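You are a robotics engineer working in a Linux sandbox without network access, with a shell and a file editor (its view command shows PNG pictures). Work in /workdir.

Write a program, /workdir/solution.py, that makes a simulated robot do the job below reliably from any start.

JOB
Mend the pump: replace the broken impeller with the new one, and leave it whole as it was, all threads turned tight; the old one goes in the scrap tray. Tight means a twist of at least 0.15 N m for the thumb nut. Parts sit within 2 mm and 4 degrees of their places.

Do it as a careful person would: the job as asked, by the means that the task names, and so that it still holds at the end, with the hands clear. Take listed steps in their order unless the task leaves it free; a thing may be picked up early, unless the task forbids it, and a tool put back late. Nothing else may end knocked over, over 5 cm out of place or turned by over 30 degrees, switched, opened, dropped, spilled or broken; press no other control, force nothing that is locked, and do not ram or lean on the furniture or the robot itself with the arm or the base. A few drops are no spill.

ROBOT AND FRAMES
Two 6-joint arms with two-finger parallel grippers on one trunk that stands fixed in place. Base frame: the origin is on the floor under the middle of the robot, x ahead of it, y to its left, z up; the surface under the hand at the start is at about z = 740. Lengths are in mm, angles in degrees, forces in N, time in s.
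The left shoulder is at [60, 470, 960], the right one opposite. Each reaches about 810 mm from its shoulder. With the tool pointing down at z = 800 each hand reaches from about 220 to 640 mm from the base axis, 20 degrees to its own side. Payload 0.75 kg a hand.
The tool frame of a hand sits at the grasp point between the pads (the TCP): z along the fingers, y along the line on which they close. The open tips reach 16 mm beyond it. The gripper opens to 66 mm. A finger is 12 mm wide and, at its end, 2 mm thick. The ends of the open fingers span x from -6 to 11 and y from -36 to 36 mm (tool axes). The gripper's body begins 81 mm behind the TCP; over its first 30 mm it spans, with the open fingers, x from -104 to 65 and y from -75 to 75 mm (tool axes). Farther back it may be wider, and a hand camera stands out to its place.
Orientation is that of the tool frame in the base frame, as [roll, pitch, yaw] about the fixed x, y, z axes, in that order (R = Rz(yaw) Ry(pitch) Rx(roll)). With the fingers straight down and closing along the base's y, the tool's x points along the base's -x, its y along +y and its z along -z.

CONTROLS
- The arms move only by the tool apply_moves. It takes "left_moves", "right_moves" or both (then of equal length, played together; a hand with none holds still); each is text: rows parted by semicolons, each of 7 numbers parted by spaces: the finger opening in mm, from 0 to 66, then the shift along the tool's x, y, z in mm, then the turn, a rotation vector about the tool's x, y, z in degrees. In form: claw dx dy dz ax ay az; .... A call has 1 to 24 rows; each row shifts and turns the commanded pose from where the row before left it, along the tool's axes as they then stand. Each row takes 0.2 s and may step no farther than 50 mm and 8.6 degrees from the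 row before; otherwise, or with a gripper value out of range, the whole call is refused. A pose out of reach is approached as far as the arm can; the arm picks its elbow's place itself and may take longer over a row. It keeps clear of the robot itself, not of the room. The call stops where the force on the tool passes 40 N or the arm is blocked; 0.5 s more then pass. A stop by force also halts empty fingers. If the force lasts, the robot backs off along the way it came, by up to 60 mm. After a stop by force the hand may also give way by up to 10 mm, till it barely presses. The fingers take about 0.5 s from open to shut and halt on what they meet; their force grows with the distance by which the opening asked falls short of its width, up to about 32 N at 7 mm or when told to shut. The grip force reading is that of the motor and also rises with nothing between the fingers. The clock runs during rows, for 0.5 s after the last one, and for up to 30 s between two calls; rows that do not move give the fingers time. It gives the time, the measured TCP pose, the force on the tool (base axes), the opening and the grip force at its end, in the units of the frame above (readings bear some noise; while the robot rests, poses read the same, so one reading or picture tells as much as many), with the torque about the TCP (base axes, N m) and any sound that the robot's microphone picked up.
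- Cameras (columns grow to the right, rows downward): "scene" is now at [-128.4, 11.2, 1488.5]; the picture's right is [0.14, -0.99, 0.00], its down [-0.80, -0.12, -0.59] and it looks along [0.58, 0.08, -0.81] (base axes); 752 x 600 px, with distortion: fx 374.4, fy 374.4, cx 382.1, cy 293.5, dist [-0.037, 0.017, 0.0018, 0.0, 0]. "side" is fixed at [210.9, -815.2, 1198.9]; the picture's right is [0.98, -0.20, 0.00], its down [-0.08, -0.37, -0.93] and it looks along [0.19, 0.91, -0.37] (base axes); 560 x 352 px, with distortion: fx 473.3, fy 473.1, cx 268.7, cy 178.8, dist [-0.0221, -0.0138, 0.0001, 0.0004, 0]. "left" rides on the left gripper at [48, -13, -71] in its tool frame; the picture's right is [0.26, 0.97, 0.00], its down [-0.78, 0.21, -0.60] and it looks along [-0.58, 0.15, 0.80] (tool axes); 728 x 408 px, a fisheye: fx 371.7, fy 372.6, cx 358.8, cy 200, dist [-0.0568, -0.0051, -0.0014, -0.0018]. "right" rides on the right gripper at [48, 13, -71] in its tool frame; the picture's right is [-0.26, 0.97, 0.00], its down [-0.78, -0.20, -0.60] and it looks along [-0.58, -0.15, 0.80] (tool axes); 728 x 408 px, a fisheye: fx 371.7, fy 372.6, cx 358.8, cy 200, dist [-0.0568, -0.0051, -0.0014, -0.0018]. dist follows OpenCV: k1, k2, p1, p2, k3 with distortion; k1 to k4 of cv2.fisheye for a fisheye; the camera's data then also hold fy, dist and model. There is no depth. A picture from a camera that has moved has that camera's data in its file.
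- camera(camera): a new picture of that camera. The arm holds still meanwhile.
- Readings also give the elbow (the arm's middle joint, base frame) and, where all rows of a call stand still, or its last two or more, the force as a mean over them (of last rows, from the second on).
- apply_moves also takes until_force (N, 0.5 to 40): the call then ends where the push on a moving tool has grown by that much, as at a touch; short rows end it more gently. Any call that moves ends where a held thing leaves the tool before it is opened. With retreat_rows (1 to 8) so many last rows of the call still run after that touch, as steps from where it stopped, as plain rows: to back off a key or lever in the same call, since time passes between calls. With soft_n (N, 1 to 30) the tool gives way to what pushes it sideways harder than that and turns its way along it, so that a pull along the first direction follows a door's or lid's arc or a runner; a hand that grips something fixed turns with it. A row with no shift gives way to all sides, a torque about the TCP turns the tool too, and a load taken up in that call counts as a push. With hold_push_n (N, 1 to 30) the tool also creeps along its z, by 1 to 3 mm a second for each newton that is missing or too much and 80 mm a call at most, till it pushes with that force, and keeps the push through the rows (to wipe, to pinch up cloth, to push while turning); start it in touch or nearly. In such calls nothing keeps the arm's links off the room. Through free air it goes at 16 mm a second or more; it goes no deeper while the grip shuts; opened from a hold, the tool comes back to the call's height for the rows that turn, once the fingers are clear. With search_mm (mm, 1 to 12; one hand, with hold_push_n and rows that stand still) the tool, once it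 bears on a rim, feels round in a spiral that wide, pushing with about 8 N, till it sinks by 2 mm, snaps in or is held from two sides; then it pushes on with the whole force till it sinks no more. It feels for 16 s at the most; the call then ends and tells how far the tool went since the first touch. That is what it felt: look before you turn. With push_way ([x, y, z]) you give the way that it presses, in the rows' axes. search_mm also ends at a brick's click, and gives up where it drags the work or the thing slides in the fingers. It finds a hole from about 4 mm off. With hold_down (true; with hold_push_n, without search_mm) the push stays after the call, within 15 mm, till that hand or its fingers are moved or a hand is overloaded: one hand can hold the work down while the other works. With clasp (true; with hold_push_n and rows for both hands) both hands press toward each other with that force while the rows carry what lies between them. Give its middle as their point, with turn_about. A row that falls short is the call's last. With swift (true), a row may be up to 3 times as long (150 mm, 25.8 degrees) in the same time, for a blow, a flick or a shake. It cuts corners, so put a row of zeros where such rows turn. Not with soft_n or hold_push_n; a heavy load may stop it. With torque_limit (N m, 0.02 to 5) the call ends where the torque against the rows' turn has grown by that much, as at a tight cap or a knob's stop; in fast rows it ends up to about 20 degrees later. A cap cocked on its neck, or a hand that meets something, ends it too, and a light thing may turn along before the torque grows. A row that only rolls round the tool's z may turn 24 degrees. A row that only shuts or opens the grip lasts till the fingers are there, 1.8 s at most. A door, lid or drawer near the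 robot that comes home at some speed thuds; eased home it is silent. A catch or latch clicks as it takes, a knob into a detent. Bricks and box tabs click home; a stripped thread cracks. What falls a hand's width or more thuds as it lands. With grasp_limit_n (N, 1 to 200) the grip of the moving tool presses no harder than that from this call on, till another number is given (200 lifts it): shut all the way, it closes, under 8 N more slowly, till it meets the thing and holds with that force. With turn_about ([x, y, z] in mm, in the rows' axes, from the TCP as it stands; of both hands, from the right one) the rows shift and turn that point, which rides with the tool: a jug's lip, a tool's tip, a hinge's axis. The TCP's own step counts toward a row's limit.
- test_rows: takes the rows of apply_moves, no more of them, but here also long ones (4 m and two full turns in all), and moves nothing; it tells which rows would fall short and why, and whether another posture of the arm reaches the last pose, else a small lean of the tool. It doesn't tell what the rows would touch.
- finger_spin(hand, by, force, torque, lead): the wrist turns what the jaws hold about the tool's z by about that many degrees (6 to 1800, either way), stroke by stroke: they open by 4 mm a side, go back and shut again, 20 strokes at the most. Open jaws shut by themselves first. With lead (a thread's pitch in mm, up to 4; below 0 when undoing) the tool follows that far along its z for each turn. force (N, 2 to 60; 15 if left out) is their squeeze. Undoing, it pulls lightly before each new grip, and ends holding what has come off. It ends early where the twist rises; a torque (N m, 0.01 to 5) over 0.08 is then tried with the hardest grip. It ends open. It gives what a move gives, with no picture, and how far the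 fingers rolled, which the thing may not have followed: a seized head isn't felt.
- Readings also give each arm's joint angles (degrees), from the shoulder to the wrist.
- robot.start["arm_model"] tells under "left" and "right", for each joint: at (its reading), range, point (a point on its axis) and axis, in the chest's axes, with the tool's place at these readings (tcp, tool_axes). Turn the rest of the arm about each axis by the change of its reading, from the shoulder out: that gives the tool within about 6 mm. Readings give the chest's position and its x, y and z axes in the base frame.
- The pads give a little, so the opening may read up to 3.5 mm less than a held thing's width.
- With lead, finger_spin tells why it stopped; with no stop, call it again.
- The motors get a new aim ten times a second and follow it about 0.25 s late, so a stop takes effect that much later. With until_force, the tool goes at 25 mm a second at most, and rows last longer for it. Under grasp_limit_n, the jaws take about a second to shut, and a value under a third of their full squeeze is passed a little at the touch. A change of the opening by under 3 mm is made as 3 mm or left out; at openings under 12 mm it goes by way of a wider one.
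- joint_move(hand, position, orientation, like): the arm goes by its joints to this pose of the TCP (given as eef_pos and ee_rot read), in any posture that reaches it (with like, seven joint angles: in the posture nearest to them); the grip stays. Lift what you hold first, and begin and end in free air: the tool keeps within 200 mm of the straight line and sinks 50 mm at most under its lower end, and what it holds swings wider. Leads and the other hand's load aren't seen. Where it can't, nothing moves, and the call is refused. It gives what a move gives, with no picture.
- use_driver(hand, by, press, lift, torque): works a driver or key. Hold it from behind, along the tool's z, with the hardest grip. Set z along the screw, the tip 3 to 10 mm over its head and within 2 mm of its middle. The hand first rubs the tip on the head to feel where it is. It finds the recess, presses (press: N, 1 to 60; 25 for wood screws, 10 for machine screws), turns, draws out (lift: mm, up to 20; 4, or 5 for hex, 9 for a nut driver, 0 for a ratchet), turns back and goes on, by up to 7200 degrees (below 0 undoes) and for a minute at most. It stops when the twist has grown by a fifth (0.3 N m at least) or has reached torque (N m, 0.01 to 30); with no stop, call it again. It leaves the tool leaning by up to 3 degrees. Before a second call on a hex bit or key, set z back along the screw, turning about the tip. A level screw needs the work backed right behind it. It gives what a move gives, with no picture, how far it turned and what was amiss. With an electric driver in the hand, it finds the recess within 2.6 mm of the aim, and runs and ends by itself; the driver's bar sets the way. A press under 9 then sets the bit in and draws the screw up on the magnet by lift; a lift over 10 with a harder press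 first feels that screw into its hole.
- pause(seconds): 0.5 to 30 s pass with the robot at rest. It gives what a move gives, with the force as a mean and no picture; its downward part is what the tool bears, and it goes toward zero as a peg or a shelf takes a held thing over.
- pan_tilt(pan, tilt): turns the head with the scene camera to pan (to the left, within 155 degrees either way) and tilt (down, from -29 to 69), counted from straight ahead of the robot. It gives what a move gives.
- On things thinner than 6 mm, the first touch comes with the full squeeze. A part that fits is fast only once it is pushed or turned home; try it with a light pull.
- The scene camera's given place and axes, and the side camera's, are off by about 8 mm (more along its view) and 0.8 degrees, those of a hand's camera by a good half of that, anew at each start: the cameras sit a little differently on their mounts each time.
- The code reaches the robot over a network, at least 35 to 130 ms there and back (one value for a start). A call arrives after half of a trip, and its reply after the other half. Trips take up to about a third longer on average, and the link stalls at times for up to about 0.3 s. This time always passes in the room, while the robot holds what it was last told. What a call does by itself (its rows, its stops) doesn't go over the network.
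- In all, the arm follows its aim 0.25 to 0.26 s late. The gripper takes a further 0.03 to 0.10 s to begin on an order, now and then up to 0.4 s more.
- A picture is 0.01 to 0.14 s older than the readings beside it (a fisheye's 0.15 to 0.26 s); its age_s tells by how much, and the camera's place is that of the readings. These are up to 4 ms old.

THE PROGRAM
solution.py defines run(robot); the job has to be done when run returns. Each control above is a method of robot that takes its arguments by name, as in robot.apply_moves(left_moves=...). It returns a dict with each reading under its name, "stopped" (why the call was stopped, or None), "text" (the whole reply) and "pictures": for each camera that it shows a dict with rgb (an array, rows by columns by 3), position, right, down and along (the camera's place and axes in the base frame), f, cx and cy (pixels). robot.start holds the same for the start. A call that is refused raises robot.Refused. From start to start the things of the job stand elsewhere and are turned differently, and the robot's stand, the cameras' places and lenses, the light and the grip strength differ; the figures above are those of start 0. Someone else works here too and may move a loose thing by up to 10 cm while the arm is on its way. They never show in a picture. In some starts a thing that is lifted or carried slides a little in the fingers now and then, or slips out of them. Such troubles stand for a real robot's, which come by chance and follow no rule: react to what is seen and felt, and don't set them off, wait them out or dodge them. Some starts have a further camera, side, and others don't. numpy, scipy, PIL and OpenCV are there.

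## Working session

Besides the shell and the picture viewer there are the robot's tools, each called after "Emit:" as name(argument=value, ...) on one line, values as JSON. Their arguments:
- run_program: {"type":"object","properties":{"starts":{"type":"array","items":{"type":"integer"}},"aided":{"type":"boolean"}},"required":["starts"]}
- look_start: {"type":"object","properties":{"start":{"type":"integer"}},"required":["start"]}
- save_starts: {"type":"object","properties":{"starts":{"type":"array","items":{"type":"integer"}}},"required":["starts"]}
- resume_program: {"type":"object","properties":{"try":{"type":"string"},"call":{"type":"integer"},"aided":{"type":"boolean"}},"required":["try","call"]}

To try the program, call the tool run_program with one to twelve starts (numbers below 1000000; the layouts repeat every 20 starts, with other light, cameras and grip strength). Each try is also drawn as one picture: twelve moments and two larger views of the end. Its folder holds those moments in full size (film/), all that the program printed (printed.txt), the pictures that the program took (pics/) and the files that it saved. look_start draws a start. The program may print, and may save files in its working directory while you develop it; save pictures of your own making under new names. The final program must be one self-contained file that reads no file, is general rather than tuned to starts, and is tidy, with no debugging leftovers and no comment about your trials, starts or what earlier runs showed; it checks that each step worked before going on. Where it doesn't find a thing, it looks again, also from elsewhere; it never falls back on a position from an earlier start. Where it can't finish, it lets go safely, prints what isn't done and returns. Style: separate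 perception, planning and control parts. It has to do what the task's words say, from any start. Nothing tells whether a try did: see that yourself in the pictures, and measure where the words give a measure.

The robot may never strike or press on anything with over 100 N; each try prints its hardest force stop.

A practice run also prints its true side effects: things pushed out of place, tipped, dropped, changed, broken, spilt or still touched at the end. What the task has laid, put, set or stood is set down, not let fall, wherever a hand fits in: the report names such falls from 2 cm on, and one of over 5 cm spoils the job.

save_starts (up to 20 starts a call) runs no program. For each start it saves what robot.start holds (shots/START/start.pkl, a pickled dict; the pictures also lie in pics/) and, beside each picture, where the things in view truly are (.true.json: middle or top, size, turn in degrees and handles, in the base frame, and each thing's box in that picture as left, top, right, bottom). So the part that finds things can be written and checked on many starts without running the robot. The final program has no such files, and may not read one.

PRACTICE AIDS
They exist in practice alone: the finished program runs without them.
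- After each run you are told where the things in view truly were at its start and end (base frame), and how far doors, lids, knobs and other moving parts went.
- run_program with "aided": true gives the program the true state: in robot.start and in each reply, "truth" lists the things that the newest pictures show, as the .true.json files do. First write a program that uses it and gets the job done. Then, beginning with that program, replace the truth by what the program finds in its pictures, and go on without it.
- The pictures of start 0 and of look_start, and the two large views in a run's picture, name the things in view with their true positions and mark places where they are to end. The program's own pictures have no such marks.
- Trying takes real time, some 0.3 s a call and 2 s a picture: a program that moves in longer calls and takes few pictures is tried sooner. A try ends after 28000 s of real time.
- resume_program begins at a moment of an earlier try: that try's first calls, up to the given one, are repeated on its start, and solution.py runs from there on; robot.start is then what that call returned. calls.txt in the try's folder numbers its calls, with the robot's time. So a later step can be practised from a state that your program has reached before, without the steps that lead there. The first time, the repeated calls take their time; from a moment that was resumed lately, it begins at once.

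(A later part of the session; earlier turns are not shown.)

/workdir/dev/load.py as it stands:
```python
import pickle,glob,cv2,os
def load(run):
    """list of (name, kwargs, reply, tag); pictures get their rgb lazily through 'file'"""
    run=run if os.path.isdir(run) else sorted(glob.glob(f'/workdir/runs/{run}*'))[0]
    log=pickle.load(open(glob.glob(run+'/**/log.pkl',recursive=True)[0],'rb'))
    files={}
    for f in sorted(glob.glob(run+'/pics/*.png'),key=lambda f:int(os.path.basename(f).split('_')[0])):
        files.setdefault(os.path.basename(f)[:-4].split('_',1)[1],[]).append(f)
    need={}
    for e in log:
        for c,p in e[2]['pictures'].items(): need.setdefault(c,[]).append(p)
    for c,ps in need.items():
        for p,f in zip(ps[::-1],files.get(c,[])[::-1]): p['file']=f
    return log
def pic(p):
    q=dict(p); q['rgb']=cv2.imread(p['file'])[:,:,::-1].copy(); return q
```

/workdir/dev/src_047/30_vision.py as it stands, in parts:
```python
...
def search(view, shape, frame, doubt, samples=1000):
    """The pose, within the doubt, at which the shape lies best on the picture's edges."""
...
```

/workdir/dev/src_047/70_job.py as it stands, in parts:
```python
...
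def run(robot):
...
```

Emit:
run_program(starts=[300,301,302,305,307,308,310,311,312,313,314,319])

```text
start 300: the program ran to its end; ended at 1599 s after 1132 calls; force stops 0; side effects: none; picture: runs/048_start300/film.png
truly, at the start (base frame, mm): pump motor middle [335.0, 4.0, 784.0], turned -74.0 degrees; pump cover middle [347.0, 5.0, 835.0], turned -74.0 degrees; new impeller middle [309.0, 265.0, 757.0], turned 24.0 degrees; thumb nut middle [385.0, 18.0, 831.0], turned -74.0 degrees; thumb nut middle [301.0, 43.0, 831.0], turned -74.0 degrees; thumb nut middle [327.0, -47.0, 831.0], turned -74.0 degrees; broken impeller middle [334.0, 5.0, 822.0], turned -74.0 degrees; scrap tray top [509.0, -222.0, 744.0], turned 78.0 degrees; scrap tray middle [509.0, -222.0, 755.0], turned -102.0 degrees; brown parts board middle [379.0, 227.0, 749.0], turned -91.0 degrees; green plug middle [348.0, -418.0, 770.0], turned -90.0 degrees; black plug middle [310.0, -418.0, 770.0], turned -90.0 degrees; brown plug middle [386.0, -418.0, 770.0], turned -90.0 degrees; blue plug middle [424.0, -418.0, 770.0], turned -90.0 degrees; pump leaflet middle [718.0, -102.0, 873.0], turned -90.0 degrees
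truly, at the end (base frame, mm): pump motor middle [335.0, 9.0, 784.0], turned -72.0 degrees; pump cover middle [347.0, 10.0, 835.0], turned -72.0 degrees; new impeller middle [335.0, 9.0, 822.0], turned 33.0 degrees; thumb nut middle [384.0, 25.0, 831.0], turned -9.0 degrees; thumb nut middle [300.0, 47.0, 831.0], turned -168.0 degrees; thumb nut middle [328.0, -43.0, 831.0], turned 90.0 degrees; broken impeller middle [511.0, -221.0, 755.0], turned -116.0 degrees; scrap tray top [509.0, -222.0, 744.0], turned 78.0 degrees; black plug middle [310.0, -418.0, 770.0], turned -90.0 degrees; green plug middle [348.0, -418.0, 770.0], turned -90.0 degrees; brown plug middle [386.0, -418.0, 770.0], turned -90.0 degrees; blue plug middle [424.0, -418.0, 770.0], turned -90.0 degrees; folded work shorts middle [412.0, 537.0, 764.0], turned -89.0 degrees; folded work shorts middle [403.0, 532.0, 748.0], turned -91.0 degrees; brown parts board middle [379.0, 227.0, 749.0], turned -91.0 degrees; scrap tray middle [509.0, -222.0, 755.0], turned -102.0 degrees
Done: find the things.
Done: take off thumb nut 1.
Done: take off thumb nut 2.
Done: take off thumb nut 3.
Done: take off the cover.
Done: put the broken impeller in the scrap tray.
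Done: press the new impeller on.
Done: put the cover on.
The thumb nut holds a twist of 0.26 N m.
Done: screw thumb nut 1 tight.
The thumb nut holds a twist of 0.51 N m.
Done: screw thumb nut 2 tight.
The thumb nut holds a twist of 0.27 N m.
Done: screw thumb nut 3 tight.

start 301: the program ran to its end; ended at 1486 s after 1107 calls; force stops 0; side effects: none; picture: runs/048_start301/film.png
truly, at the start (base frame, mm): pump motor middle [314.0, 7.0, 784.0], turned -72.0 degrees; pump cover middle [326.0, 8.0, 835.0], turned -72.0 degrees; new impeller middle [368.0, 306.0, 757.0], turned -99.0 degrees; thumb nut middle [364.0, 22.0, 831.0], turned -72.0 degrees; thumb nut middle [279.0, 45.0, 831.0], turned -72.0 degrees; thumb nut middle [307.0, -45.0, 831.0], turned -72.0 degrees; broken impeller middle [313.0, 7.0, 822.0], turned -72.0 degrees; scrap tray top [339.0, -194.0, 744.0], turned 95.0 degrees; brown parts board middle [400.0, 240.0, 749.0], turned -90.0 degrees; scrap tray middle [339.0, -194.0, 755.0], turned -85.0 degrees; green plug middle [348.0, -418.0, 770.0], turned -90.0 degrees; black plug middle [310.0, -418.0, 770.0], turned -90.0 degrees; brown plug middle [386.0, -418.0, 770.0], turned -90.0 degrees; blue plug middle [424.0, -418.0, 770.0], turned -90.0 degrees; pump leaflet middle [698.0, -79.0, 873.0], turned -90.0 degrees; folded work shorts middle [412.0, 537.0, 764.0], turned -89.0 degrees
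truly, at the end (base frame, mm): pump motor middle [314.0, 7.0, 784.0], turned -72.0 degrees; pump cover middle [326.0, 8.0, 835.0], turned -72.0 degrees; new impeller middle [314.0, 7.0, 822.0], turned -150.0 degrees; thumb nut middle [363.0, 23.0, 831.0], turned -20.0 degrees; thumb nut middle [279.0, 45.0, 831.0], turned 61.0 degrees; thumb nut middle [307.0, -45.0, 831.0], turned 55.0 degrees; broken impeller middle [338.0, -192.0, 755.0], turned -88.0 degrees; scrap tray top [339.0, -194.0, 744.0], turned 95.0 degrees; green plug middle [348.0, -418.0, 770.0], turned -90.0 degrees; black plug middle [310.0, -418.0, 770.0], turned -90.0 degrees; brown plug middle [386.0, -418.0, 770.0], turned -90.0 degrees; blue plug middle [424.0, -418.0, 770.0], turned -90.0 degrees; folded work shorts middle [412.0, 537.0, 764.0], turned -89.0 degrees; folded work shorts middle [402.0, 532.0, 748.0], turned -91.0 degrees; scrap tray middle [339.0, -194.0, 755.0], turned -85.0 degrees; brown parts board middle [400.0, 240.0, 749.0], turned -90.0 degrees
Done: find the things.
Done: take off thumb nut 1.
Done: take off thumb nut 2.
Done: take off thumb nut 3.
Done: take off the cover.
Done: put the broken impeller in the scrap tray.
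Done: press the new impeller on.
Mishap: the right hand does not get to its place.
Done: put the cover on.
The thumb nut holds a twist of 0.33 N m.
Done: screw thumb nut 1 tight.
The thumb nut holds a twist of 0.26 N m.
Done: screw thumb nut 2 tight.
The thumb nut holds a twist of 0.43 N m.
Done: screw thumb nut 3 tight.

start 302: the program ran to its end; ended at 2437 s after 1850 calls; force stops 0; side effects: none; picture: runs/048_start302/film.png
truly, at the start (base frame, mm): pump motor middle [468.0, -80.0, 784.0], turned -75.0 degrees; pump cover middle [480.0, -79.0, 835.0], turned -75.0 degrees; new impeller middle [500.0, 193.0, 757.0], turned 165.0 degrees; thumb nut middle [518.0, -66.0, 831.0], turned -75.0 degrees; thumb nut middle [434.0, -40.0, 831.0], turned -75.0 degrees; thumb nut middle [459.0, -131.0, 831.0], turned -75.0 degrees; scrap tray top [648.0, -232.0, 744.0], turned 108.0 degrees; brown parts board middle [560.0, 138.0, 749.0], turned -89.0 degrees
truly, at the end (base frame, mm): pump motor middle [464.0, -84.0, 784.0], turned -74.0 degrees; pump cover middle [476.0, -82.0, 835.0], turned -74.0 degrees; new impeller middle [464.0, -84.0, 822.0], turned 126.0 degrees; thumb nut middle [514.0, -69.0, 831.0], turned 26.0 degrees; thumb nut middle [430.0, -45.0, 831.0], turned 95.0 degrees; thumb nut middle [456.0, -135.0, 831.0], turned -81.0 degrees; broken impeller middle [644.0, -259.0, 755.0], turned -103.0 degrees; scrap tray top [648.0, -232.0, 744.0], turned 108.0 degrees; black plug middle [460.0, -518.0, 770.0], turned -90.0 degrees; green plug middle [498.0, -518.0, 770.0], turned -90.0 degrees; brown plug middle [536.0, -518.0, 770.0], turned -90.0 degrees; folded work shorts middle [562.0, 437.0, 764.0], turned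 -89.0 degrees; folded work shorts middle [552.0, 432.0, 748.0], turned -91.0 degrees; blue plug middle [574.0, -518.0, 770.0], turned -90.0 degrees; brown parts board middle [560.0, 138.0, 749.0], turned -89.0 degrees
Done: find the things.
The thumb nut does not stand where it was set down.
Done: take off thumb nut 1.
Done: take off thumb nut 2.
Done: take off thumb nut 3.
Done: take off the cover.
Done: put the broken impeller in the scrap tray.
Done: press the new impeller on.
Done: put the cover on.
Mishap: the thumb nut is gone.
The thumb nut holds a twist of 0.29 N m.
Done: screw thumb nut 1 tight.
The thumb nut holds a twist of 0.25 N m.
Done: screw thumb nut 2 tight.
The thumb nut holds a twist of 0.34 N m.
Done: screw thumb nut 3 tight.

start 305: the program ran to its end; ended at 2457 s after 1836 calls; force stops 0; side effects: none; picture: runs/048_start305/film.png
truly, at the start (base frame, mm): pump motor middle [489.0, -101.0, 784.0], turned -126.0 degrees; pump cover middle [497.0, -110.0, 835.0], turned -126.0 degrees; new impeller middle [352.0, 145.0, 757.0], turned 2.0 degrees; thumb nut middle [531.0, -131.0, 831.0], turned -126.0 degrees; thumb nut middle [499.0, -50.0, 831.0], turned -126.0 degrees; thumb nut middle [443.0, -126.0, 831.0], turned -126.0 degrees; scrap tray top [506.0, -320.0, 744.0], turned 115.0 degrees; brown parts board middle [370.0, 133.0, 749.0], turned -93.0 degrees; scrap tray middle [506.0, -320.0, 755.0], turned -65.0 degrees; brown plug middle [386.0, -518.0, 770.0], turned -90.0 degrees; blue plug middle [424.0, -518.0, 770.0], turned -90.0 degrees; green plug middle [348.0, -518.0, 770.0], turned -90.0 degrees; black plug middle [310.0, -518.0, 770.0], turned -90.0 degrees; pump leaflet middle [709.0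, -194.0, 873.0], turned -90.0 degrees; blue work shorts middle [714.0, 186.0, 774.0], its own corners (two of the hem, then the upper outer ends) [[668.0, 196.0, 741.0], [677.0, 67.0, 741.0], [781.0, 68.0, 745.0], [807.0, 216.0, 742.0]], the middle of its top edge [734.0, 110.0, 741.0], 18% lying open; folded work shorts middle [412.0, 437.0, 764.0], turned -89.0 degrees
truly, at the end (base frame, mm): pump motor middle [479.0, -101.0, 784.0], turned -121.0 degrees; pump cover middle [487.0, -109.0, 835.0], turned -122.0 degrees; new impeller middle [479.0, -101.0, 822.0], turned 47.0 degrees; thumb nut middle [523.0, -128.0, 831.0], turned 63.0 degrees; thumb nut middle [484.0, -49.0, 831.0], turned 61.0 degrees; thumb nut middle [435.0, -130.0, 831.0], turned 41.0 degrees; broken impeller middle [519.0, -306.0, 755.0], turned -86.0 degrees; scrap tray top [506.0, -320.0, 744.0], turned 115.0 degrees; green plug middle [348.0, -518.0, 770.0], turned -90.0 degrees; black plug middle [310.0, -518.0, 770.0], turned -90.0 degrees; brown plug middle [386.0, -518.0, 770.0], turned -90.0 degrees; folded work shorts middle [412.0, 437.0, 764.0], turned -89.0 degrees; blue plug middle [424.0, -518.0, 770.0], turned -90.0 degrees; folded work shorts middle [403.0, 432.0, 748.0], turned -91.0 degrees; scrap tray middle [506.0, -320.0, 755.0], turned -65.0 degrees; brown parts board middle [370.0, 133.0, 749.0], turned -93.0 degrees
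Done: find the things.
Done: take off thumb nut 1.
Done: take off thumb nut 2.
Done: take off thumb nut 3.
Done: take off the cover.
Done: put the broken impeller in the scrap tray.
Mishap: the right arm stopped: stopped (right hand): the held thing left the tool; the commanded pose is now the measured one.
Done: press the new impeller on.
Done: put the cover on.
The thumb nut holds a twist of 0.21 N m.
Done: screw thumb nut 1 tight.
The thumb nut holds a twist of 0.31 N m.
Done: screw thumb nut 2 tight.
The thumb nut holds a twist of 0.27 N m.
Done: screw thumb nut 3 tight.

start 307: the program ran to its end; ended at 2031 s after 1617 calls; force stops 0; side effects: none; picture: runs/048_start307/film.png
truly, at the start (base frame, mm): pump motor middle [425.0, -45.0, 784.0], turned -80.0 degrees; pump cover middle [437.0, -45.0, 835.0], turned -80.0 degrees; new impeller middle [485.0, 201.0, 757.0], turned -54.0 degrees; thumb nut middle [476.0, -36.0, 831.0], turned -80.0 degrees; thumb nut middle [395.0, -3.0, 831.0], turned -80.0 degrees; thumb nut middle [411.0, -95.0, 831.0], turned -80.0 degrees; scrap tray top [383.0, -234.0, 744.0], turned 106.0 degrees; brown parts board middle [450.0, 190.0, 749.0], turned -90.0 degrees; scrap tray middle [383.0, -234.0, 755.0], turned -74.0 degrees; green plug middle [398.0, -468.0, 770.0], turned -90.0 degrees; brown plug middle [436.0, -468.0, 770.0], turned -90.0 degrees; black plug middle [360.0, -468.0, 770.0], turned -90.0 degrees; blue plug middle [474.0, -468.0, 770.0], turned -90.0 degrees; pump leaflet middle [754.0, -135.0, 873.0], turned -86.0 degrees
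truly, at the end (base frame, mm): pump motor middle [426.0, -47.0, 784.0], turned -83.0 degrees; pump cover middle [438.0, -48.0, 835.0], turned -83.0 degrees; new impeller middle [426.0, -47.0, 822.0], turned 48.0 degrees; thumb nut middle [478.0, -41.0, 831.0], turned 72.0 degrees; thumb nut middle [399.0, -3.0, 831.0], turned 92.0 degrees; thumb nut middle [410.0, -97.0, 831.0], turned 168.0 degrees; broken impeller middle [380.0, -230.0, 755.0], turned -99.0 degrees; scrap tray top [383.0, -234.0, 744.0], turned 106.0 degrees; black plug middle [360.0, -468.0, 770.0], turned -90.0 degrees; green plug middle [398.0, -468.0, 770.0], turned -90.0 degrees; brown plug middle [436.0, -468.0, 770.0], turned -90.0 degrees; blue plug middle [474.0, -468.0, 770.0], turned -90.0 degrees; folded work shorts middle [462.0, 487.0, 764.0], turned -89.0 degrees; folded work shorts middle [453.0, 482.0, 748.0], turned -91.0 degrees; scrap tray middle [383.0, -234.0, 755.0], turned -74.0 degrees; brown parts board middle [450.0, 190.0, 749.0], turned -90.0 degrees
Done: find the things.
Done: take off thumb nut 1.
Done: take off thumb nut 2.
Done: take off thumb nut 3.
Done: take off the cover.
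Done: put the broken impeller in the scrap tray.
Done: press the new impeller on.
Done: put the cover on.
The thumb nut holds a twist of 0.21 N m.
Done: screw thumb nut 1 tight.
The thumb nut holds a twist of 0.26 N m.
Done: screw thumb nut 2 tight.
The thumb nut holds a twist of 0.38 N m.
Done: screw thumb nut 3 tight.

start 308: the program ran to its end; ended at 1377 s after 982 calls; force stops 0; side effects: none; picture: runs/048_start308/film.png
truly, at the start (base frame, mm): pump motor middle [331.0, -42.0, 784.0], turned -100.0 degrees; pump cover middle [342.0, -47.0, 835.0], turned -100.0 degrees; new impeller middle [361.0, 206.0, 757.0], turned -154.0 degrees; thumb nut middle [382.0, -51.0, 831.0], turned -100.0 degrees; thumb nut middle [317.0, 8.0, 831.0], turned -100.0 degrees; thumb nut middle [301.0, -85.0, 831.0], turned -100.0 degrees; broken impeller middle [330.0, -41.0, 822.0], turned -100.0 degrees; scrap tray top [386.0, -234.0, 744.0], turned 93.0 degrees; scrap tray middle [386.0, -234.0, 755.0], turned -87.0 degrees; brown parts board middle [400.0, 190.0, 749.0], turned -90.0 degrees; brown plug middle [386.0, -468.0, 770.0], turned -90.0 degrees; blue plug middle [424.0, -468.0, 770.0], turned -90.0 degrees; green plug middle [348.0, -468.0, 770.0], turned -90.0 degrees; black plug middle [310.0, -468.0, 770.0], turned -90.0 degrees; pump leaflet middle [693.0, -158.0, 873.0], turned -88.0 degrees
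truly, at the end (base frame, mm): pump motor middle [329.0, -45.0, 784.0], turned -100.0 degrees; pump cover middle [341.0, -49.0, 835.0], turned -100.0 degrees; new impeller middle [329.0, -45.0, 822.0], turned -152.0 degrees; thumb nut middle [380.0, -54.0, 831.0], turned -125.0 degrees; thumb nut middle [315.0, 5.0, 831.0], turned 32.0 degrees; thumb nut middle [299.0, -87.0, 831.0], turned 51.0 degrees; broken impeller middle [387.0, -231.0, 755.0], turned -129.0 degrees; scrap tray top [386.0, -234.0, 744.0], turned 93.0 degrees; green plug middle [348.0, -468.0, 770.0], turned -90.0 degrees; black plug middle [310.0, -468.0, 770.0], turned -90.0 degrees; brown plug middle [386.0, -468.0, 770.0], turned -90.0 degrees; blue plug middle [424.0, -468.0, 770.0], turned -90.0 degrees; folded work shorts middle [412.0, 487.0, 764.0], turned -89.0 degrees; folded work shorts middle [403.0, 482.0, 748.0], turned -91.0 degrees; scrap tray middle [386.0, -234.0, 755.0], turned -87.0 degrees; brown parts board middle [400.0, 190.0, 749.0], turned -90.0 degrees
Done: find the things.
Done: take off thumb nut 1.
Done: take off thumb nut 2.
Done: take off thumb nut 3.
Done: take off the cover.
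Done: put the broken impeller in the scrap tray.
Done: press the new impeller on.
Done: put the cover on.
The thumb nut holds a twist of 0.22 N m.
Done: screw thumb nut 1 tight.
The thumb nut holds a twist of 0.29 N m.
Done: screw thumb nut 2 tight.
The thumb nut holds a twist of 0.23 N m.
Done: screw thumb nut 3 tight.

start 310: the program ran to its end; ended at 2261 s after 1745 calls; force stops 0; side effects: none; picture: runs/048_start310/film.png
truly, at the start (base frame, mm): pump motor middle [453.0, 27.0, 784.0], turned -101.0 degrees; pump cover middle [464.0, 23.0, 835.0], turned -101.0 degrees; new impeller middle [459.0, 282.0, 757.0], turned -171.0 degrees; thumb nut middle [504.0, 17.0, 831.0], turned -101.0 degrees; thumb nut middle [440.0, 78.0, 831.0], turned -101.0 degrees; thumb nut middle [422.0, -15.0, 831.0], turned -101.0 degrees; scrap tray top [379.0, -179.0, 744.0], turned 121.0 degrees; scrap tray middle [379.0, -179.0, 755.0], turned -59.0 degrees; brown parts board middle [450.0, 240.0, 749.0], turned -90.0 degrees; black plug middle [360.0, -418.0, 770.0], turned -90.0 degrees; green plug middle [398.0, -418.0, 770.0], turned -90.0 degrees; brown plug middle [436.0, -418.0, 770.0], turned -90.0 degrees; blue plug middle [474.0, -418.0, 770.0], turned -90.0 degrees; pump leaflet middle [737.0, -91.0, 873.0], turned -91.0 degrees; folded work shorts middle [462.0, 537.0, 764.0], turned -89.0 degrees
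truly, at the end (base frame, mm): pump motor middle [464.0, 38.0, 784.0], turned -97.0 degrees; pump cover middle [475.0, 35.0, 835.0], turned -96.0 degrees; new impeller middle [464.0, 38.0, 822.0], turned 135.0 degrees; thumb nut middle [515.0, 32.0, 831.0], turned 79.0 degrees; thumb nut middle [447.0, 87.0, 831.0], turned -4.0 degrees; thumb nut middle [436.0, -7.0, 831.0], turned 55.0 degrees; broken impeller middle [384.0, -172.0, 755.0], turned -122.0 degrees; scrap tray top [379.0, -179.0, 744.0], turned 121.0 degrees; black plug middle [360.0, -418.0, 770.0], turned -90.0 degrees; green plug middle [398.0, -418.0, 770.0], turned -90.0 degrees; brown plug middle [436.0, -418.0, 770.0], turned -90.0 degrees; blue plug middle [474.0, -418.0, 770.0], turned -90.0 degrees; folded work shorts middle [462.0, 537.0, 764.0], turned -89.0 degrees; folded work shorts middle [452.0, 532.0, 748.0], turned -91.0 degrees; brown parts board middle [450.0, 240.0, 749.0], turned -90.0 degrees; scrap tray middle [379.0, -179.0, 755.0], turned -59.0 degrees
Done: find the things.
Done: take off thumb nut 1.
Done: take off thumb nut 2.
Done: take off thumb nut 3.
Done: take off the cover.
Done: put the broken impeller in the scrap tray.
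Done: press the new impeller on.
Mishap: the left arm stopped: stopped in row 4 (left hand): the held thing left the tool; the commanded pose is now the measured one.
Mishap: the left arm stopped: stopped in row 1 (left hand): the held thing left the tool; the commanded pose is now the measured one.
Done: put the cover on.
The thumb nut holds a twist of 0.28 N m.
Done: screw thumb nut 1 tight.
The thumb nut holds a twist of 0.39 N m.
Done: screw thumb nut 2 tight.
The thumb nut holds a twist of 0.35 N m.
Done: screw thumb nut 3 tight.

start 311: the program ran to its end; ended at 2996 s after 2325 calls; force stops 0; side effects: none; picture: runs/048_start311/film.png
truly, at the start (base frame, mm): pump motor middle [551.0, -130.0, 784.0], turned -41.0 degrees; pump cover middle [560.0, -122.0, 835.0], turned -41.0 degrees; new impeller middle [494.0, 127.0, 757.0], turned 122.0 degrees; thumb nut middle [584.0, -90.0, 831.0], turned -41.0 degrees; thumb nut middle [500.0, -116.0, 831.0], turned -41.0 degrees; thumb nut middle [572.0, -177.0, 831.0], turned -41.0 degrees; scrap tray top [543.0, -339.0, 744.0], turned 66.0 degrees; brown parts board middle [450.0, 90.0, 749.0], turned -90.0 degrees; scrap tray middle [543.0, -339.0, 755.0], turned -114.0 degrees; green plug middle [398.0, -568.0, 770.0], turned -90.0 degrees; brown plug middle [436.0, -568.0, 770.0], turned -90.0 degrees; black plug middle [360.0, -568.0, 770.0], turned -90.0 degrees; blue plug middle [474.0, -568.0, 770.0], turned -90.0 degrees; pump leaflet middle [769.0, -244.0, 873.0], turned -89.0 degrees; folded work shorts middle [462.0, 387.0, 764.0], turned -89.0 degrees; folded work shorts middle [452.0, 382.0, 748.0], turned -91.0 degrees
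truly, at the end (base frame, mm): pump motor middle [546.0, -127.0, 784.0], turned -38.0 degrees; pump cover middle [555.0, -118.0, 835.0], turned -38.0 degrees; new impeller middle [546.0, -127.0, 822.0], turned 127.0 degrees; thumb nut middle [578.0, -86.0, 831.0], turned 114.0 degrees; thumb nut middle [495.0, -115.0, 831.0], turned 166.0 degrees; thumb nut middle [569.0, -173.0, 831.0], turned -138.0 degrees; broken impeller middle [545.0, -339.0, 755.0], turned -60.0 degrees; scrap tray top [543.0, -339.0, 744.0], turned 66.0 degrees; folded work shorts middle [462.0, 387.0, 764.0], turned -89.0 degrees; black plug middle [360.0, -568.0, 770.0], turned -90.0 degrees; green plug middle [398.0, -568.0, 770.0], turned -90.0 degrees; folded work shorts middle [452.0, 382.0, 748.0], turned -91.0 degrees; brown plug middle [436.0, -568.0, 770.0], turned -90.0 degrees; blue plug middle [474.0, -568.0, 770.0], turned -90.0 degrees; scrap tray middle [543.0, -339.0, 755.0], turned -114.0 degrees; brown parts board middle [450.0, 90.0, 749.0], turned -90.0 degrees
Done: find the things.
Done: take off thumb nut 1.
Done: take off thumb nut 2.
Done: take off thumb nut 3.
Done: take off the cover.
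Done: put the broken impeller in the scrap tray.
Done: press the new impeller on.
Done: put the cover on.
The thumb nut holds a twist of 0.24 N m.
Done: screw thumb nut 1 tight.
The thumb nut holds a twist of 0.33 N m.
Done: screw thumb nut 2 tight.
The thumb nut holds a twist of 0.22 N m.
Done: screw thumb nut 3 tight.

start 312: the program ran to its end; ended at 1580 s after 1186 calls; force stops 0; side effects: none; picture: runs/048_start312/film.png
truly, at the start (base frame, mm): pump motor middle [414.0, -94.0, 784.0], turned -99.0 degrees; pump cover middle [426.0, -98.0, 835.0], turned -99.0 degrees; new impeller middle [406.0, 178.0, 757.0], turned -178.0 degrees; thumb nut middle [466.0, -102.0, 831.0], turned -99.0 degrees; thumb nut middle [399.0, -44.0, 831.0], turned -99.0 degrees; thumb nut middle [385.0, -138.0, 831.0], turned -99.0 degrees; broken impeller middle [413.0, -93.0, 822.0], turned -99.0 degrees; scrap tray top [358.0, -281.0, 744.0], turned 98.0 degrees; brown parts board middle [398.0, 128.0, 749.0], turned -90.0 degrees; scrap tray middle [358.0, -281.0, 755.0], turned -82.0 degrees; green plug middle [348.0, -518.0, 770.0], turned -90.0 degrees; black plug middle [310.0, -518.0, 770.0], turned -90.0 degrees; brown plug middle [386.0, -518.0, 770.0], turned -90.0 degrees; blue plug middle [424.0, -518.0, 770.0], turned -90.0 degrees; pump leaflet middle [706.0, -207.0, 873.0], turned -91.0 degrees
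truly, at the end (base frame, mm): pump motor middle [414.0, -94.0, 784.0], turned -98.0 degrees; pump cover middle [426.0, -97.0, 835.0], turned -98.0 degrees; new impeller middle [414.0, -94.0, 822.0], turned 138.0 degrees; thumb nut middle [465.0, -101.0, 831.0], turned 56.0 degrees; thumb nut middle [398.0, -44.0, 831.0], turned 20.0 degrees; thumb nut middle [386.0, -137.0, 831.0], turned 0.0 degrees; broken impeller middle [359.0, -277.0, 755.0], turned -117.0 degrees; scrap tray top [358.0, -281.0, 744.0], turned 98.0 degrees; green plug middle [348.0, -518.0, 770.0], turned -90.0 degrees; black plug middle [310.0, -518.0, 770.0], turned -90.0 degrees; brown plug middle [386.0, -518.0, 770.0], turned -90.0 degrees; folded work shorts middle [412.0, 437.0, 764.0], turned -89.0 degrees; blue plug middle [424.0, -518.0, 770.0], turned -90.0 degrees; folded work shorts middle [403.0, 432.0, 748.0], turned -91.0 degrees; scrap tray middle [358.0, -281.0, 755.0], turned -82.0 degrees; brown parts board middle [398.0, 128.0, 749.0], turned -90.0 degrees
Done: find the things.
Done: take off thumb nut 1.
Done: take off thumb nut 2.
Done: take off thumb nut 3.
Done: take off the cover.
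Done: put the broken impeller in the scrap tray.
Mishap: the new impeller has slid in the fingers.
Done: press the new impeller on.
Done: put the cover on.
The thumb nut holds a twist of 0.20 N m.
Done: screw thumb nut 1 tight.
The thumb nut holds a twist of 0.38 N m.
Done: screw thumb nut 2 tight.
The thumb nut holds a twist of 0.29 N m.
Done: screw thumb nut 3 tight.

start 313: the program ran to its end; ended at 2394 s after 1815 calls; force stops 0; side effects: none; picture: runs/048_start313/film.png
truly, at the start (base frame, mm): pump motor middle [422.0, 56.0, 784.0], turned -122.0 degrees; pump cover middle [431.0, 48.0, 835.0], turned -122.0 degrees; new impeller middle [513.0, 313.0, 757.0], turned -173.0 degrees; thumb nut middle [466.0, 29.0, 831.0], turned -122.0 degrees; thumb nut middle [428.0, 108.0, 831.0], turned -122.0 degrees; thumb nut middle [378.0, 28.0, 831.0], turned -122.0 degrees; scrap tray top [404.0, -144.0, 744.0], turned 99.0 degrees; scrap tray middle [404.0, -144.0, 755.0], turned -81.0 degrees; brown parts board middle [445.0, 278.0, 749.0], turned -89.0 degrees; black plug middle [360.0, -368.0, 770.0], turned -90.0 degrees; green plug middle [398.0, -368.0, 770.0], turned -90.0 degrees; brown plug middle [436.0, -368.0, 770.0], turned -90.0 degrees; blue plug middle [474.0, -368.0, 770.0], turned -90.0 degrees; pump leaflet middle [742.0, -47.0, 873.0], turned -89.0 degrees
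truly, at the end (base frame, mm): pump motor middle [423.0, 61.0, 784.0], turned -121.0 degrees; pump cover middle [432.0, 52.0, 835.0], turned -122.0 degrees; new impeller middle [423.0, 61.0, 822.0], turned -136.0 degrees; thumb nut middle [467.0, 34.0, 831.0], turned 151.0 degrees; thumb nut middle [429.0, 113.0, 831.0], turned 70.0 degrees; thumb nut middle [380.0, 32.0, 831.0], turned 35.0 degrees; broken impeller middle [405.0, -138.0, 755.0], turned -151.0 degrees; scrap tray top [404.0, -144.0, 744.0], turned 99.0 degrees; black plug middle [360.0, -368.0, 770.0], turned -90.0 degrees; green plug middle [398.0, -368.0, 770.0], turned -90.0 degrees; brown plug middle [436.0, -368.0, 770.0], turned -90.0 degrees; blue plug middle [474.0, -368.0, 770.0], turned -90.0 degrees; brown parts board middle [443.0, 277.0, 749.0], turned -89.0 degrees; folded work shorts middle [462.0, 587.0, 764.0], turned -89.0 degrees; folded work shorts middle [453.0, 582.0, 748.0], turned -91.0 degrees; scrap tray middle [404.0, -144.0, 755.0], turned -81.0 degrees
Done: find the things.
Done: take off thumb nut 1.
Done: take off thumb nut 2.
Done: take off thumb nut 3.
Done: take off the cover.
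Done: put the broken impeller in the scrap tray.
Mishap: the left arm stopped: stopped in row 4 (left hand): the held thing left the tool; the commanded pose is now the measured one.
Done: press the new impeller on.
Done: put the cover on.
The thumb nut holds a twist of 0.33 N m.
Done: screw thumb nut 1 tight.
The thumb nut holds a twist of 0.26 N m.
Done: screw thumb nut 2 tight.
Mishap: the thumb nut is gone.
The thumb nut holds a twist of 0.24 N m.
Done: screw thumb nut 3 tight.

start 314: the program ran to its end; ended at 2422 s after 1866 calls; force stops 0; side effects: none; picture: runs/048_start314/film.png
truly, at the start (base frame, mm): pump motor middle [431.0, 67.0, 784.0], turned -106.0 degrees; pump cover middle [442.0, 61.0, 835.0], turned -106.0 degrees; new impeller middle [446.0, 300.0, 757.0], turned -141.0 degrees; thumb nut middle [481.0, 52.0, 831.0], turned -106.0 degrees; thumb nut middle [424.0, 118.0, 831.0], turned -106.0 degrees; thumb nut middle [397.0, 28.0, 831.0], turned -106.0 degrees; scrap tray top [475.0, -143.0, 744.0], turned 102.0 degrees; brown parts board middle [405.0, 283.0, 749.0], turned -88.0 degrees; folded work shorts middle [412.0, 587.0, 764.0], turned -89.0 degrees; scrap tray middle [475.0, -143.0, 755.0], turned -78.0 degrees; blue work shorts middle [714.0, 336.0, 774.0], its own corners (two of the hem, then the upper outer ends) [[668.0, 346.0, 741.0], [677.0, 217.0, 741.0], [781.0, 218.0, 745.0], [807.0, 366.0, 742.0]], the middle of its top edge [734.0, 261.0, 741.0], 18% lying open; folded work shorts middle [402.0, 582.0, 748.0], turned -91.0 degrees; black plug middle [310.0, -368.0, 770.0], turned -90.0 degrees; green plug middle [348.0, -368.0, 770.0], turned -90.0 degrees; brown plug middle [386.0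, -368.0, 770.0], turned -90.0 degrees
truly, at the end (base frame, mm): pump motor middle [427.0, 70.0, 784.0], turned -109.0 degrees; pump cover middle [437.0, 64.0, 835.0], turned -110.0 degrees; new impeller middle [427.0, 70.0, 822.0], turned -138.0 degrees; thumb nut middle [476.0, 53.0, 831.0], turned 63.0 degrees; thumb nut middle [421.0, 122.0, 831.0], turned 130.0 degrees; thumb nut middle [390.0, 33.0, 831.0], turned 3.0 degrees; broken impeller middle [476.0, -139.0, 755.0], turned -112.0 degrees; scrap tray top [475.0, -143.0, 744.0], turned 102.0 degrees; black plug middle [310.0, -368.0, 770.0], turned -90.0 degrees; green plug middle [348.0, -368.0, 770.0], turned -90.0 degrees; brown plug middle [386.0, -368.0, 770.0], turned -90.0 degrees; blue plug middle [424.0, -368.0, 770.0], turned -90.0 degrees; brown parts board middle [405.0, 283.0, 749.0], turned -88.0 degrees; folded work shorts middle [412.0, 587.0, 764.0], turned -89.0 degrees; folded work shorts middle [402.0, 582.0, 748.0], turned -91.0 degrees; scrap tray middle [475.0, -143.0, 755.0], turned -78.0 degrees
Done: find the things.
Done: take off thumb nut 1.
Done: take off thumb nut 2.
Done: take off thumb nut 3.
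Mishap: the cover does not sit in the fingers.
Mishap: the left arm stopped: stopped in row 1 (left hand): the held thing left the tool; the commanded pose is now the measured one.
Done: take off the cover.
Done: put the broken impeller in the scrap tray.
Mishap: the new impeller has slid in the fingers.
Done: press the new impeller on.
Done: put the cover on.
The thumb nut holds a twist of 0.26 N m.
Done: screw thumb nut 1 tight.
The thumb nut holds a twist of 0.24 N m.
Done: screw thumb nut 2 tight.
The thumb nut holds a twist of 0.31 N m.
Done: screw thumb nut 3 tight.

start 319: the program ran to its end; ended at 1590 s after 1200 calls; force stops 0; side effects: none; picture: runs/048_start319/film.png
truly, at the start (base frame, mm): pump motor middle [330.0, 19.0, 784.0], turned -69.0 degrees; pump cover middle [342.0, 21.0, 835.0], turned -69.0 degrees; new impeller middle [350.0, 251.0, 757.0], turned 156.0 degrees; thumb nut middle [379.0, 38.0, 831.0], turned -69.0 degrees; thumb nut middle [293.0, 55.0, 831.0], turned -69.0 degrees; thumb nut middle [327.0, -33.0, 831.0], turned -69.0 degrees; broken impeller middle [329.0, 20.0, 822.0], turned -69.0 degrees; scrap tray top [392.0, -194.0, 744.0], turned 126.0 degrees; brown parts board middle [400.0, 240.0, 749.0], turned -90.0 degrees; scrap tray middle [392.0, -194.0, 755.0], turned -54.0 degrees; black plug middle [310.0, -418.0, 770.0], turned -90.0 degrees; green plug middle [348.0, -418.0, 770.0], turned -90.0 degrees; brown plug middle [386.0, -418.0, 770.0], turned -90.0 degrees; blue plug middle [424.0, -418.0, 770.0], turned -90.0 degrees; pump leaflet middle [698.0, -88.0, 873.0], turned -90.0 degrees
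truly, at the end (base frame, mm): pump motor middle [329.0, 23.0, 784.0], turned -68.0 degrees; pump cover middle [341.0, 25.0, 835.0], turned -69.0 degrees; new impeller middle [329.0, 23.0, 822.0], turned 121.0 degrees; thumb nut middle [377.0, 42.0, 831.0], turned 22.0 degrees; thumb nut middle [291.0, 58.0, 831.0], turned 88.0 degrees; thumb nut middle [326.0, -29.0, 831.0], turned 36.0 degrees; broken impeller middle [393.0, -188.0, 755.0], turned -95.0 degrees; scrap tray top [392.0, -194.0, 744.0], turned 126.0 degrees; green plug middle [348.0, -418.0, 770.0], turned -90.0 degrees; black plug middle [310.0, -418.0, 770.0], turned -90.0 degrees; brown plug middle [386.0, -418.0, 770.0], turned -90.0 degrees; blue plug middle [424.0, -418.0, 770.0], turned -90.0 degrees; folded work shorts middle [412.0, 537.0, 764.0], turned -89.0 degrees; folded work shorts middle [403.0, 532.0, 748.0], turned -91.0 degrees; brown parts board middle [400.0, 240.0, 749.0], turned -90.0 degrees; scrap tray middle [392.0, -194.0, 755.0], turned -54.0 degrees
Done: find the things.
Done: take off thumb nut 1.
Done: take off thumb nut 2.
Done: take off thumb nut 3.
Done: take off the cover.
Done: put the broken impeller in the scrap tray.
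Done: press the new impeller on.
Done: put the cover on.
The thumb nut holds a twist of 0.26 N m.
Done: screw thumb nut 1 tight.
The thumb nut holds a twist of 0.29 N m.
Done: screw thumb nut 2 tight.
Mishap: the thumb nut is gone.
The thumb nut holds a twist of 0.30 N m.
Done: screw thumb nut 3 tight.
```

```bash
cd /workdir; head -5 runs/048_start310/calls.txt | cut -c1-200; grep -n -i "left the tool\|stopped\|thud" runs/048_start3{05,10,13,14}/calls.txt | cut -c1-260; ls runs/048_start310/pics | wc -l; ls runs/048_start310/pics | head -4; cat dev/lib.py | head -40
```

```text
1 2.0 s apply_moves
2 2.8 s apply_moves
3 5.2 s apply_moves
4 6.0 s apply_moves
5 7.1 s pause
360
000_left.json
000_left.png
000_right.json
000_right.png
import glob,pickle,json,sys,os
sys.path.insert(0,'/workdir/dev')
exec(''.join(open(f).read() for f in sorted(glob.glob('/workdir/src/*.py'))))
from load import *
np.set_printoptions(precision=2, suppress=True, linewidth=200)
def shot(n):
    s=pickle.load(open(f'/workdir/shots/{n}/start.pkl','rb')); t={}
    for f in glob.glob(f'/workdir/shots/{n}/pics/*.true.json'):
        for q in json.load(open(f))['things']:
            if 'centre' in q and not any(o['centre']==q['centre'] for o in t.get(q['name'],[])): t.setdefault(q['name'],[]).append(q)
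    return s,t
def overlay(view, items, sc=2):
    im = cv2.resize(view.rgb[:, :, ::-1], None, fx=sc, fy=sc, interpolation=cv2.INTER_CUBIC)
    for k, (shape, frame) in enumerate(items):
        P, px, n = view.outline(shape, frame)
        for p in px[view.shows(px)]:
            q = (p + .5) * sc - .5
            cv2.circle(im, (int(q[0] * 16), int(q[1] * 16)), 16, [(0, 255, 0), (255, 255, 0), (0, 255, 255)][k % 3], -1, cv2.LINE_AA, 4)
    return im
def fits_of(run):
    return pickle.load(open(sorted(glob.glob('/workdir/runs/'+run))[0]+'/fits.pkl','rb'))
def view_of(f):
    v=View(pic(f['pic'])); v.camera=f['camera'].copy(); v.blind=cv2.imdecode(f['blind'],0); sh=Shape(); vars(sh).update(f['shape']); sh.barrels=[b if len(b)==3 else (b[2],np.array([(b[0],b[1],b[3]),(b[0],b[1],b[4])],float),b[5]) for b in sh.barrels]; return v,sh
def crop(v,im,F,w=130,h=110,sc=2):
    c=(v.pixels(carry(F,(0,0,12)))*sc).astype(int); im=cv2.copyMakeBorder(im,400,400,400,400,0); return im[c[1]+400-h*sc:c[1]+400+h*sc,c[0]+400-w*sc:c[0]+400+w*sc]
def sheet(ims,cols,name='view/m.jpg'):
    ims=list(ims)+[ims[0]*0]*(-len(ims)%cols); cv2.imwrite('/workdir/'+name,np.vstack([np.hstack(ims[k:k+cols]) for k in range(0,len(ims),cols)]),[cv2.IMWRITE_JPEG_QUALITY,88])
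def label(im,t): im=np.ascontiguousarray(im); cv2.putText(im,t,(4,16),0,.5,(0,0,0),3); cv2.putText(im,t,(4,16),0,.5,(0,255,255),1); return im
def loose_of(*runs):
    out=[]
    for run in runs:
        for d in sorted(glob.glob('/workdir/runs/'+run)):
            if os.path.exists(d+'/loose.pkl'):
                for f in pickle.load(open(d+'/loose.pkl','rb')): f['run']=os.path.basename(d); out.append(f)
    return out
def bench_of(f):
    B=Bench(); st=f['state']; B.pump,B.board,B.tray,B.room=st['pump'],st['board'],st['tray'],st['room']
    for p,q in zip(B.parts,st['parts']): vars(p).update(q)
    return B,B.parts[f['index']]
def hand_view(f):
```

View /workdir/runs/048_start310/film.png

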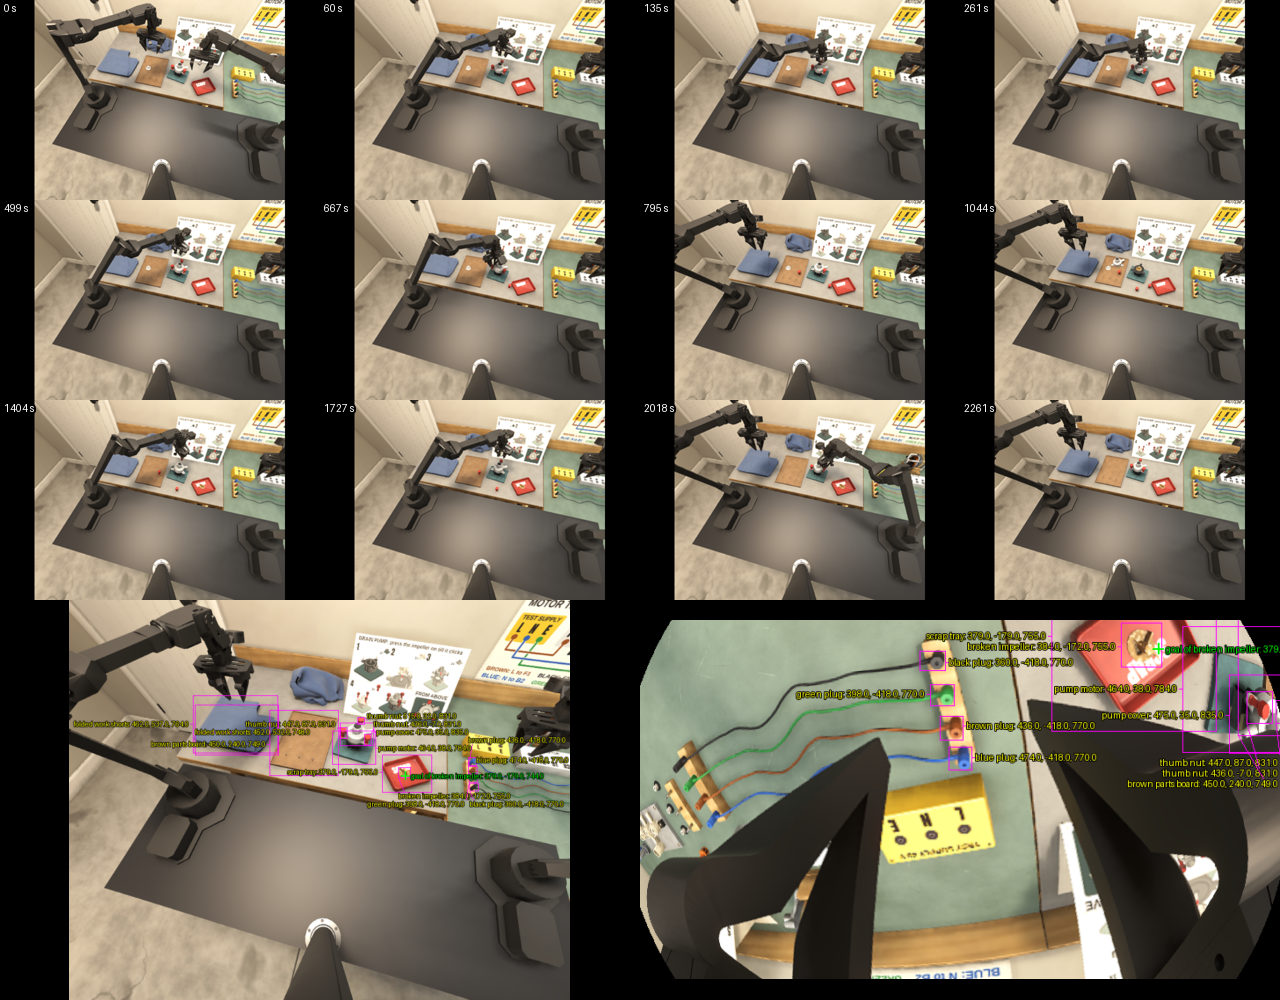

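```bash
cd /workdir; for s in 310 314 305 313 302; do echo $s; ls runs/048_start$s/pics/*.png | sed 's/.*\///; s/.png//; s/_left/L/; s/_right/R/; s/_scene/S/; s/_side/D/' | tr '\n' ' ' | cut -c1-1300; echo; done; grep -c camera runs/048_start310/calls.txt; cat runs/048_start310/pics/001_*.json | head -c 400
```

```text
310
000L 000R 000S 000D 007S 011L 015L 020L 025L 031R 036R 041R 046R 050S 052S 057L 066L 083L 1000L 1003L 1009L 100L 1012L 1022L 1026L 1033L 1045L 1059S 1063L 1066L 1073L 1082L 1086L 1091L 1108L 1111L 1114L 1117L 1124L 1126L 1130L 1138L 1150L 1155L 1160L 1172L 1180L 118L 1212L 1215L 1218L 1224L 1229L 1245L 1272L 1286L 1317L 1339L 1358L 1372L 137L 1389L 1417L 1442L 1455L 1466L 1471L 1480L 1490L 1495L 1503L 1506L 1509L 1515L 1520L 155L 1581L 1598L 1604R 1610R 1619R 1624R 1633R 1641R 1644R 1647R 1653R 1658R 1675R 1689R 1708R 1720R 1732R 173L 1746R 1761R 1776R 1789R 1807R 187L 202L 215L 228L 246L 259L 274L 289L 304L 317L 334L 347L 359L 372L 393L 406L 420L 433L 447L 463L 475L 480L 490L 495L 503L 508S 511L 516L 538L 557L 570L 582L 599L 614L 634L 651L 656L 669L 675L 683L 687S 691R 699R 714R 727R 739R 760R 780R 795R 808R 813R 824R 829R 837R 841S 844L 849L 858L 863L 870L 874S 877L 882L 891L 896L 903L 910R 919R 928R 932R 936R 943R 946R 950R 953S 957L 965L 977L 981L 992L 997L 

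314
000L 000R 000S 000D 007S 010L 015L 020L 025L 031R 036R 040R 045R 050S 052S 057L 063L 090L 1008R 1012R 1016R 1023R 1026R 1030R 1033S 1037L 1043L 1058L 105L 1062L 1076L 1082L 1089L 1098L 1105L 1117L 1121L 1129L 1143L 1146L 1149L 1155L 1157L 1168L 1171L 1178L 1187L 1191L 1199L 1210L 1219L 1227L 1230L 1233L 1236L 1242L 1244L 1248L 1254L 1266L 1271L 1279L 1290L 1294L 1297L 129L 1303L 1308L 1332L 1344L 1356L 1374L 1404L 1418L 1437L 143L 1458L 1476L 1505L 1522L 1538L 1556L 1578L 1583L 1589L 1598L 1603L 1611L 1614L 1617L 1623L 1628L 164L 1656L 1689L 1694L 1700L 1709L 1715L 1723L 1726L 1733L 1738L 1752L 1768L 1784L 1802L 180L 1815L 1840L 1868L 1888L 1903L 1919L 1930L 199L 213L 226L 239L 254L 267L 280L 296L 312L 328L 343L 360L 375L 389L 406L 421L 444L 457L 471L 483L 488L 498L 504L 511L 516S 519L 524L 549L 571L 588L 606L 611L 621L 626L 633L 638S 641L 646L 658L 674L 692L 715L 744L 756L 770L 791L 810L 825L 844L 849L 860L 865L 873L 877S 880L 885L 894L 907L 911S 915L 922L 937L 941L 948L 954S 957L 962L 971L 975L 982L 988R 995R 

305
000L 000R 000S 000D 007S 010L 015L 020L 025L 031R 036R 041R 045R 050S 052S 057R 063R 087R 1000R 1007R 1012R 1016R 1019S 1023L 1031L 1043L 1048L 1055L 105R 1061R 1070R 1082R 1086R 1094R 1119R 1122R 1125R 1135R 1138R 1145R 1157R 1161R 1169R 1172R 1175R 1178R 1184R 1186R 1191R 1200R 1212R 1217R 1225R 1236R 1241R 1246R 1249R 1252R 1259R 1265R 1281R 1299R 1315R 131R 1339R 1353R 1373R 1392R 1410R 1430R 1454R 1459R 145R 1465R 1477R 1482R 1490R 1493R 1496R 1502R 1507R 1537R 1559R 1579R 159R 1603R 1621R 1640R 1652R 1675R 1703R 1729R 1744R 1749R 1758R 175R 1767R 1772R 1783R 1794R 1808R 1811R 1814R 1820R 1825R 1851R 1874R 188R 1899R 205R 224R 238R 251R 268R 286R 301R 321R 339R 358R 371R 386R 391R 401R 406R 415R 419S 423R 428R 448R 465R 479R 500R 523R 544R 556R 571R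 587R 602R 616R 635R 651R 669R 684R 699R 715R 733R 747R 761R 774R 789R 801R 814R 819R 829R 834R 842R 846S 850R 855R 877R 908R 913R 923R 928R 936R 940S 943R 948R 960R 965R 972R 976S 979R 984R 993R 996R 

313
000L 000R 000S 000D 007S 011L 016L 020L 025L 031R 036R 041R 046R 051S 053S 058L 064L 082L 1001L 100L 1013L 1017L 1025L 1044L 1048L 1055L 1064L 1067L 1072L 1086L 1089L 1092L 1095L 1102L 1104L 1114L 1117L 1124L 1139L 1143L 1151L 1166L 1169L 1172L 1175L 1181L 1183L 1187L 1195L 119L 1207L 1212L 1221L 1226L 1234L 1237L 1240L 1246L 1251L 1263L 1277L 1294L 1332L 133L 1355L 1376L 1400L 1435L 1459L 1477L 1489L 1494L 149L 1500L 1512L 1517L 1522L 1530L 1541L 1552L 1555L 1558L 1565L 1570L 1595L 1621L 1639L 163L 1644L 1652L 1664L 1668S 1672L 1680L 1692L 1697L 1705L 1710L 1716L 1725L 1730L 1738L 1759L 1762L 1765L 176L 1772L 1777L 1793L 1805L 1834L 1860L 1879L 190L 203L 216L 229L 242L 255L 268L 284L 297L 310L 326L 343L 358L 370L 383L 398L 415L 429L 446L 464L 477L 491L 504L 518L 531L 547L 562L 576L 588L 593L 603L 609L 616L 620S 623L 628L 643L 678L 683L 694L 699L 707L 711S 714L 719L 739L 754L 780L 800L 821L 841L 847L 857L 862L 870L 875S 878L 883L 892L 896L 903L 907S 910L 915L 927L 931L 938L 944R 955R 964R 968R 972R 979R 982R 986R 989S 993L 

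302
000L 000R 000S 000D 007S 011L 016L 020L 025L 031R 036R 041R 046R 050S 052S 057R 066R 091R 1000R 1004R 1011R 1016R 1020R 1023S 1027L 1035L 1044L 1048L 1059L 1067L 1076L 107R 1087L 1090L 1093L 1101R 1103R 1113R 1116R 1123R 1136R 1140R 1151R 1162R 1167R 1187R 1190R 1193R 1196R 1202R 1205R 1209R 1215R 1225R 1229S 1233R 1239R 1248R 1253R 1258R 1261R 1264R 126R 1270R 1275R 1309R 1327R 1352R 1370R 1386R 140R 1411R 1432R 1451R 1472R 1494R 1513R 1531R 1550R 1567R 1572R 1578R 158R 1591R 1596R 1604R 1607R 1610R 1617R 1622R 1644R 1659R 1680R 1715R 1733R 1752R 1766R 1771R 1777R 1786R 178R 1791R 1799R 1807R 1810R 1813R 1820R 1825R 1852R 1878R 1892R 1913R 192R 221R 236R 258R 287R 302R 322R 337R 352R 371R 383R 396R 409R 421R 439R 444R 455R 460R 467R 473S 477R 482R 502R 520R 541R 558R 575R 590R 611R 628R 643R 657R 669R 686R 702R 717R 729R 743R 760R 778R 793R 815R 832R 847R 852R 862R 867R 875R 879S 882R 887R 915R 920R 930R 935R 943R 947S 950R 955R 964R 969R 976R 980S 983R 988R 997R 

176cat: 'runs/048_start310/pics/001_*.json': No such file or directory
```

```bash
cd /workdir; cat > dev/seq.py <<'E'
import sys,glob,re,cv2,numpy as np
def seq(run,a,b,w=320):
    fs=sorted((int(re.search(r'/(\d+)_',f[f.index('pics'):]).group(1)),f) for f in glob.glob(f'/workdir/runs/{run}/pics/*.png'))
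    out=[]
    for n,f in fs:
        if a<=n<=b:
            im=cv2.resize(cv2.imread(f),(w,w*408//728),interpolation=cv2.INTER_AREA); t=f'{run[-3:]} {n} {f.split("_")[-1][:-4]}'
            cv2.putText(im,t,(4,14),0,.45,(0,0,0),3); cv2.putText(im,t,(4,14),0,.45,(0,255,255),1); out.append(im)
    return out
name=sys.argv[1]; ims=[]
for k in range(2,len(sys.argv),3):
    q=seq(sys.argv[k],int(sys.argv[k+1]),int(sys.argv[k+2])); ims+=q+[q[0]*0]*(-len(q)%5)
cv2.imwrite('/workdir/view/'+name+'.jpg',np.vstack([np.hstack(ims[k:k+5]) for k in range(0,len(ims),5)]),[cv2.IMWRITE_JPEG_QUALITY,85])
E
python3 dev/seq.py s310 048_start310 1022 1126 048_start314 877 950; python3 dev/seq.py s305 048_start305 1070 1180 048_start313 1001 1070
```

```text
(no output)
```

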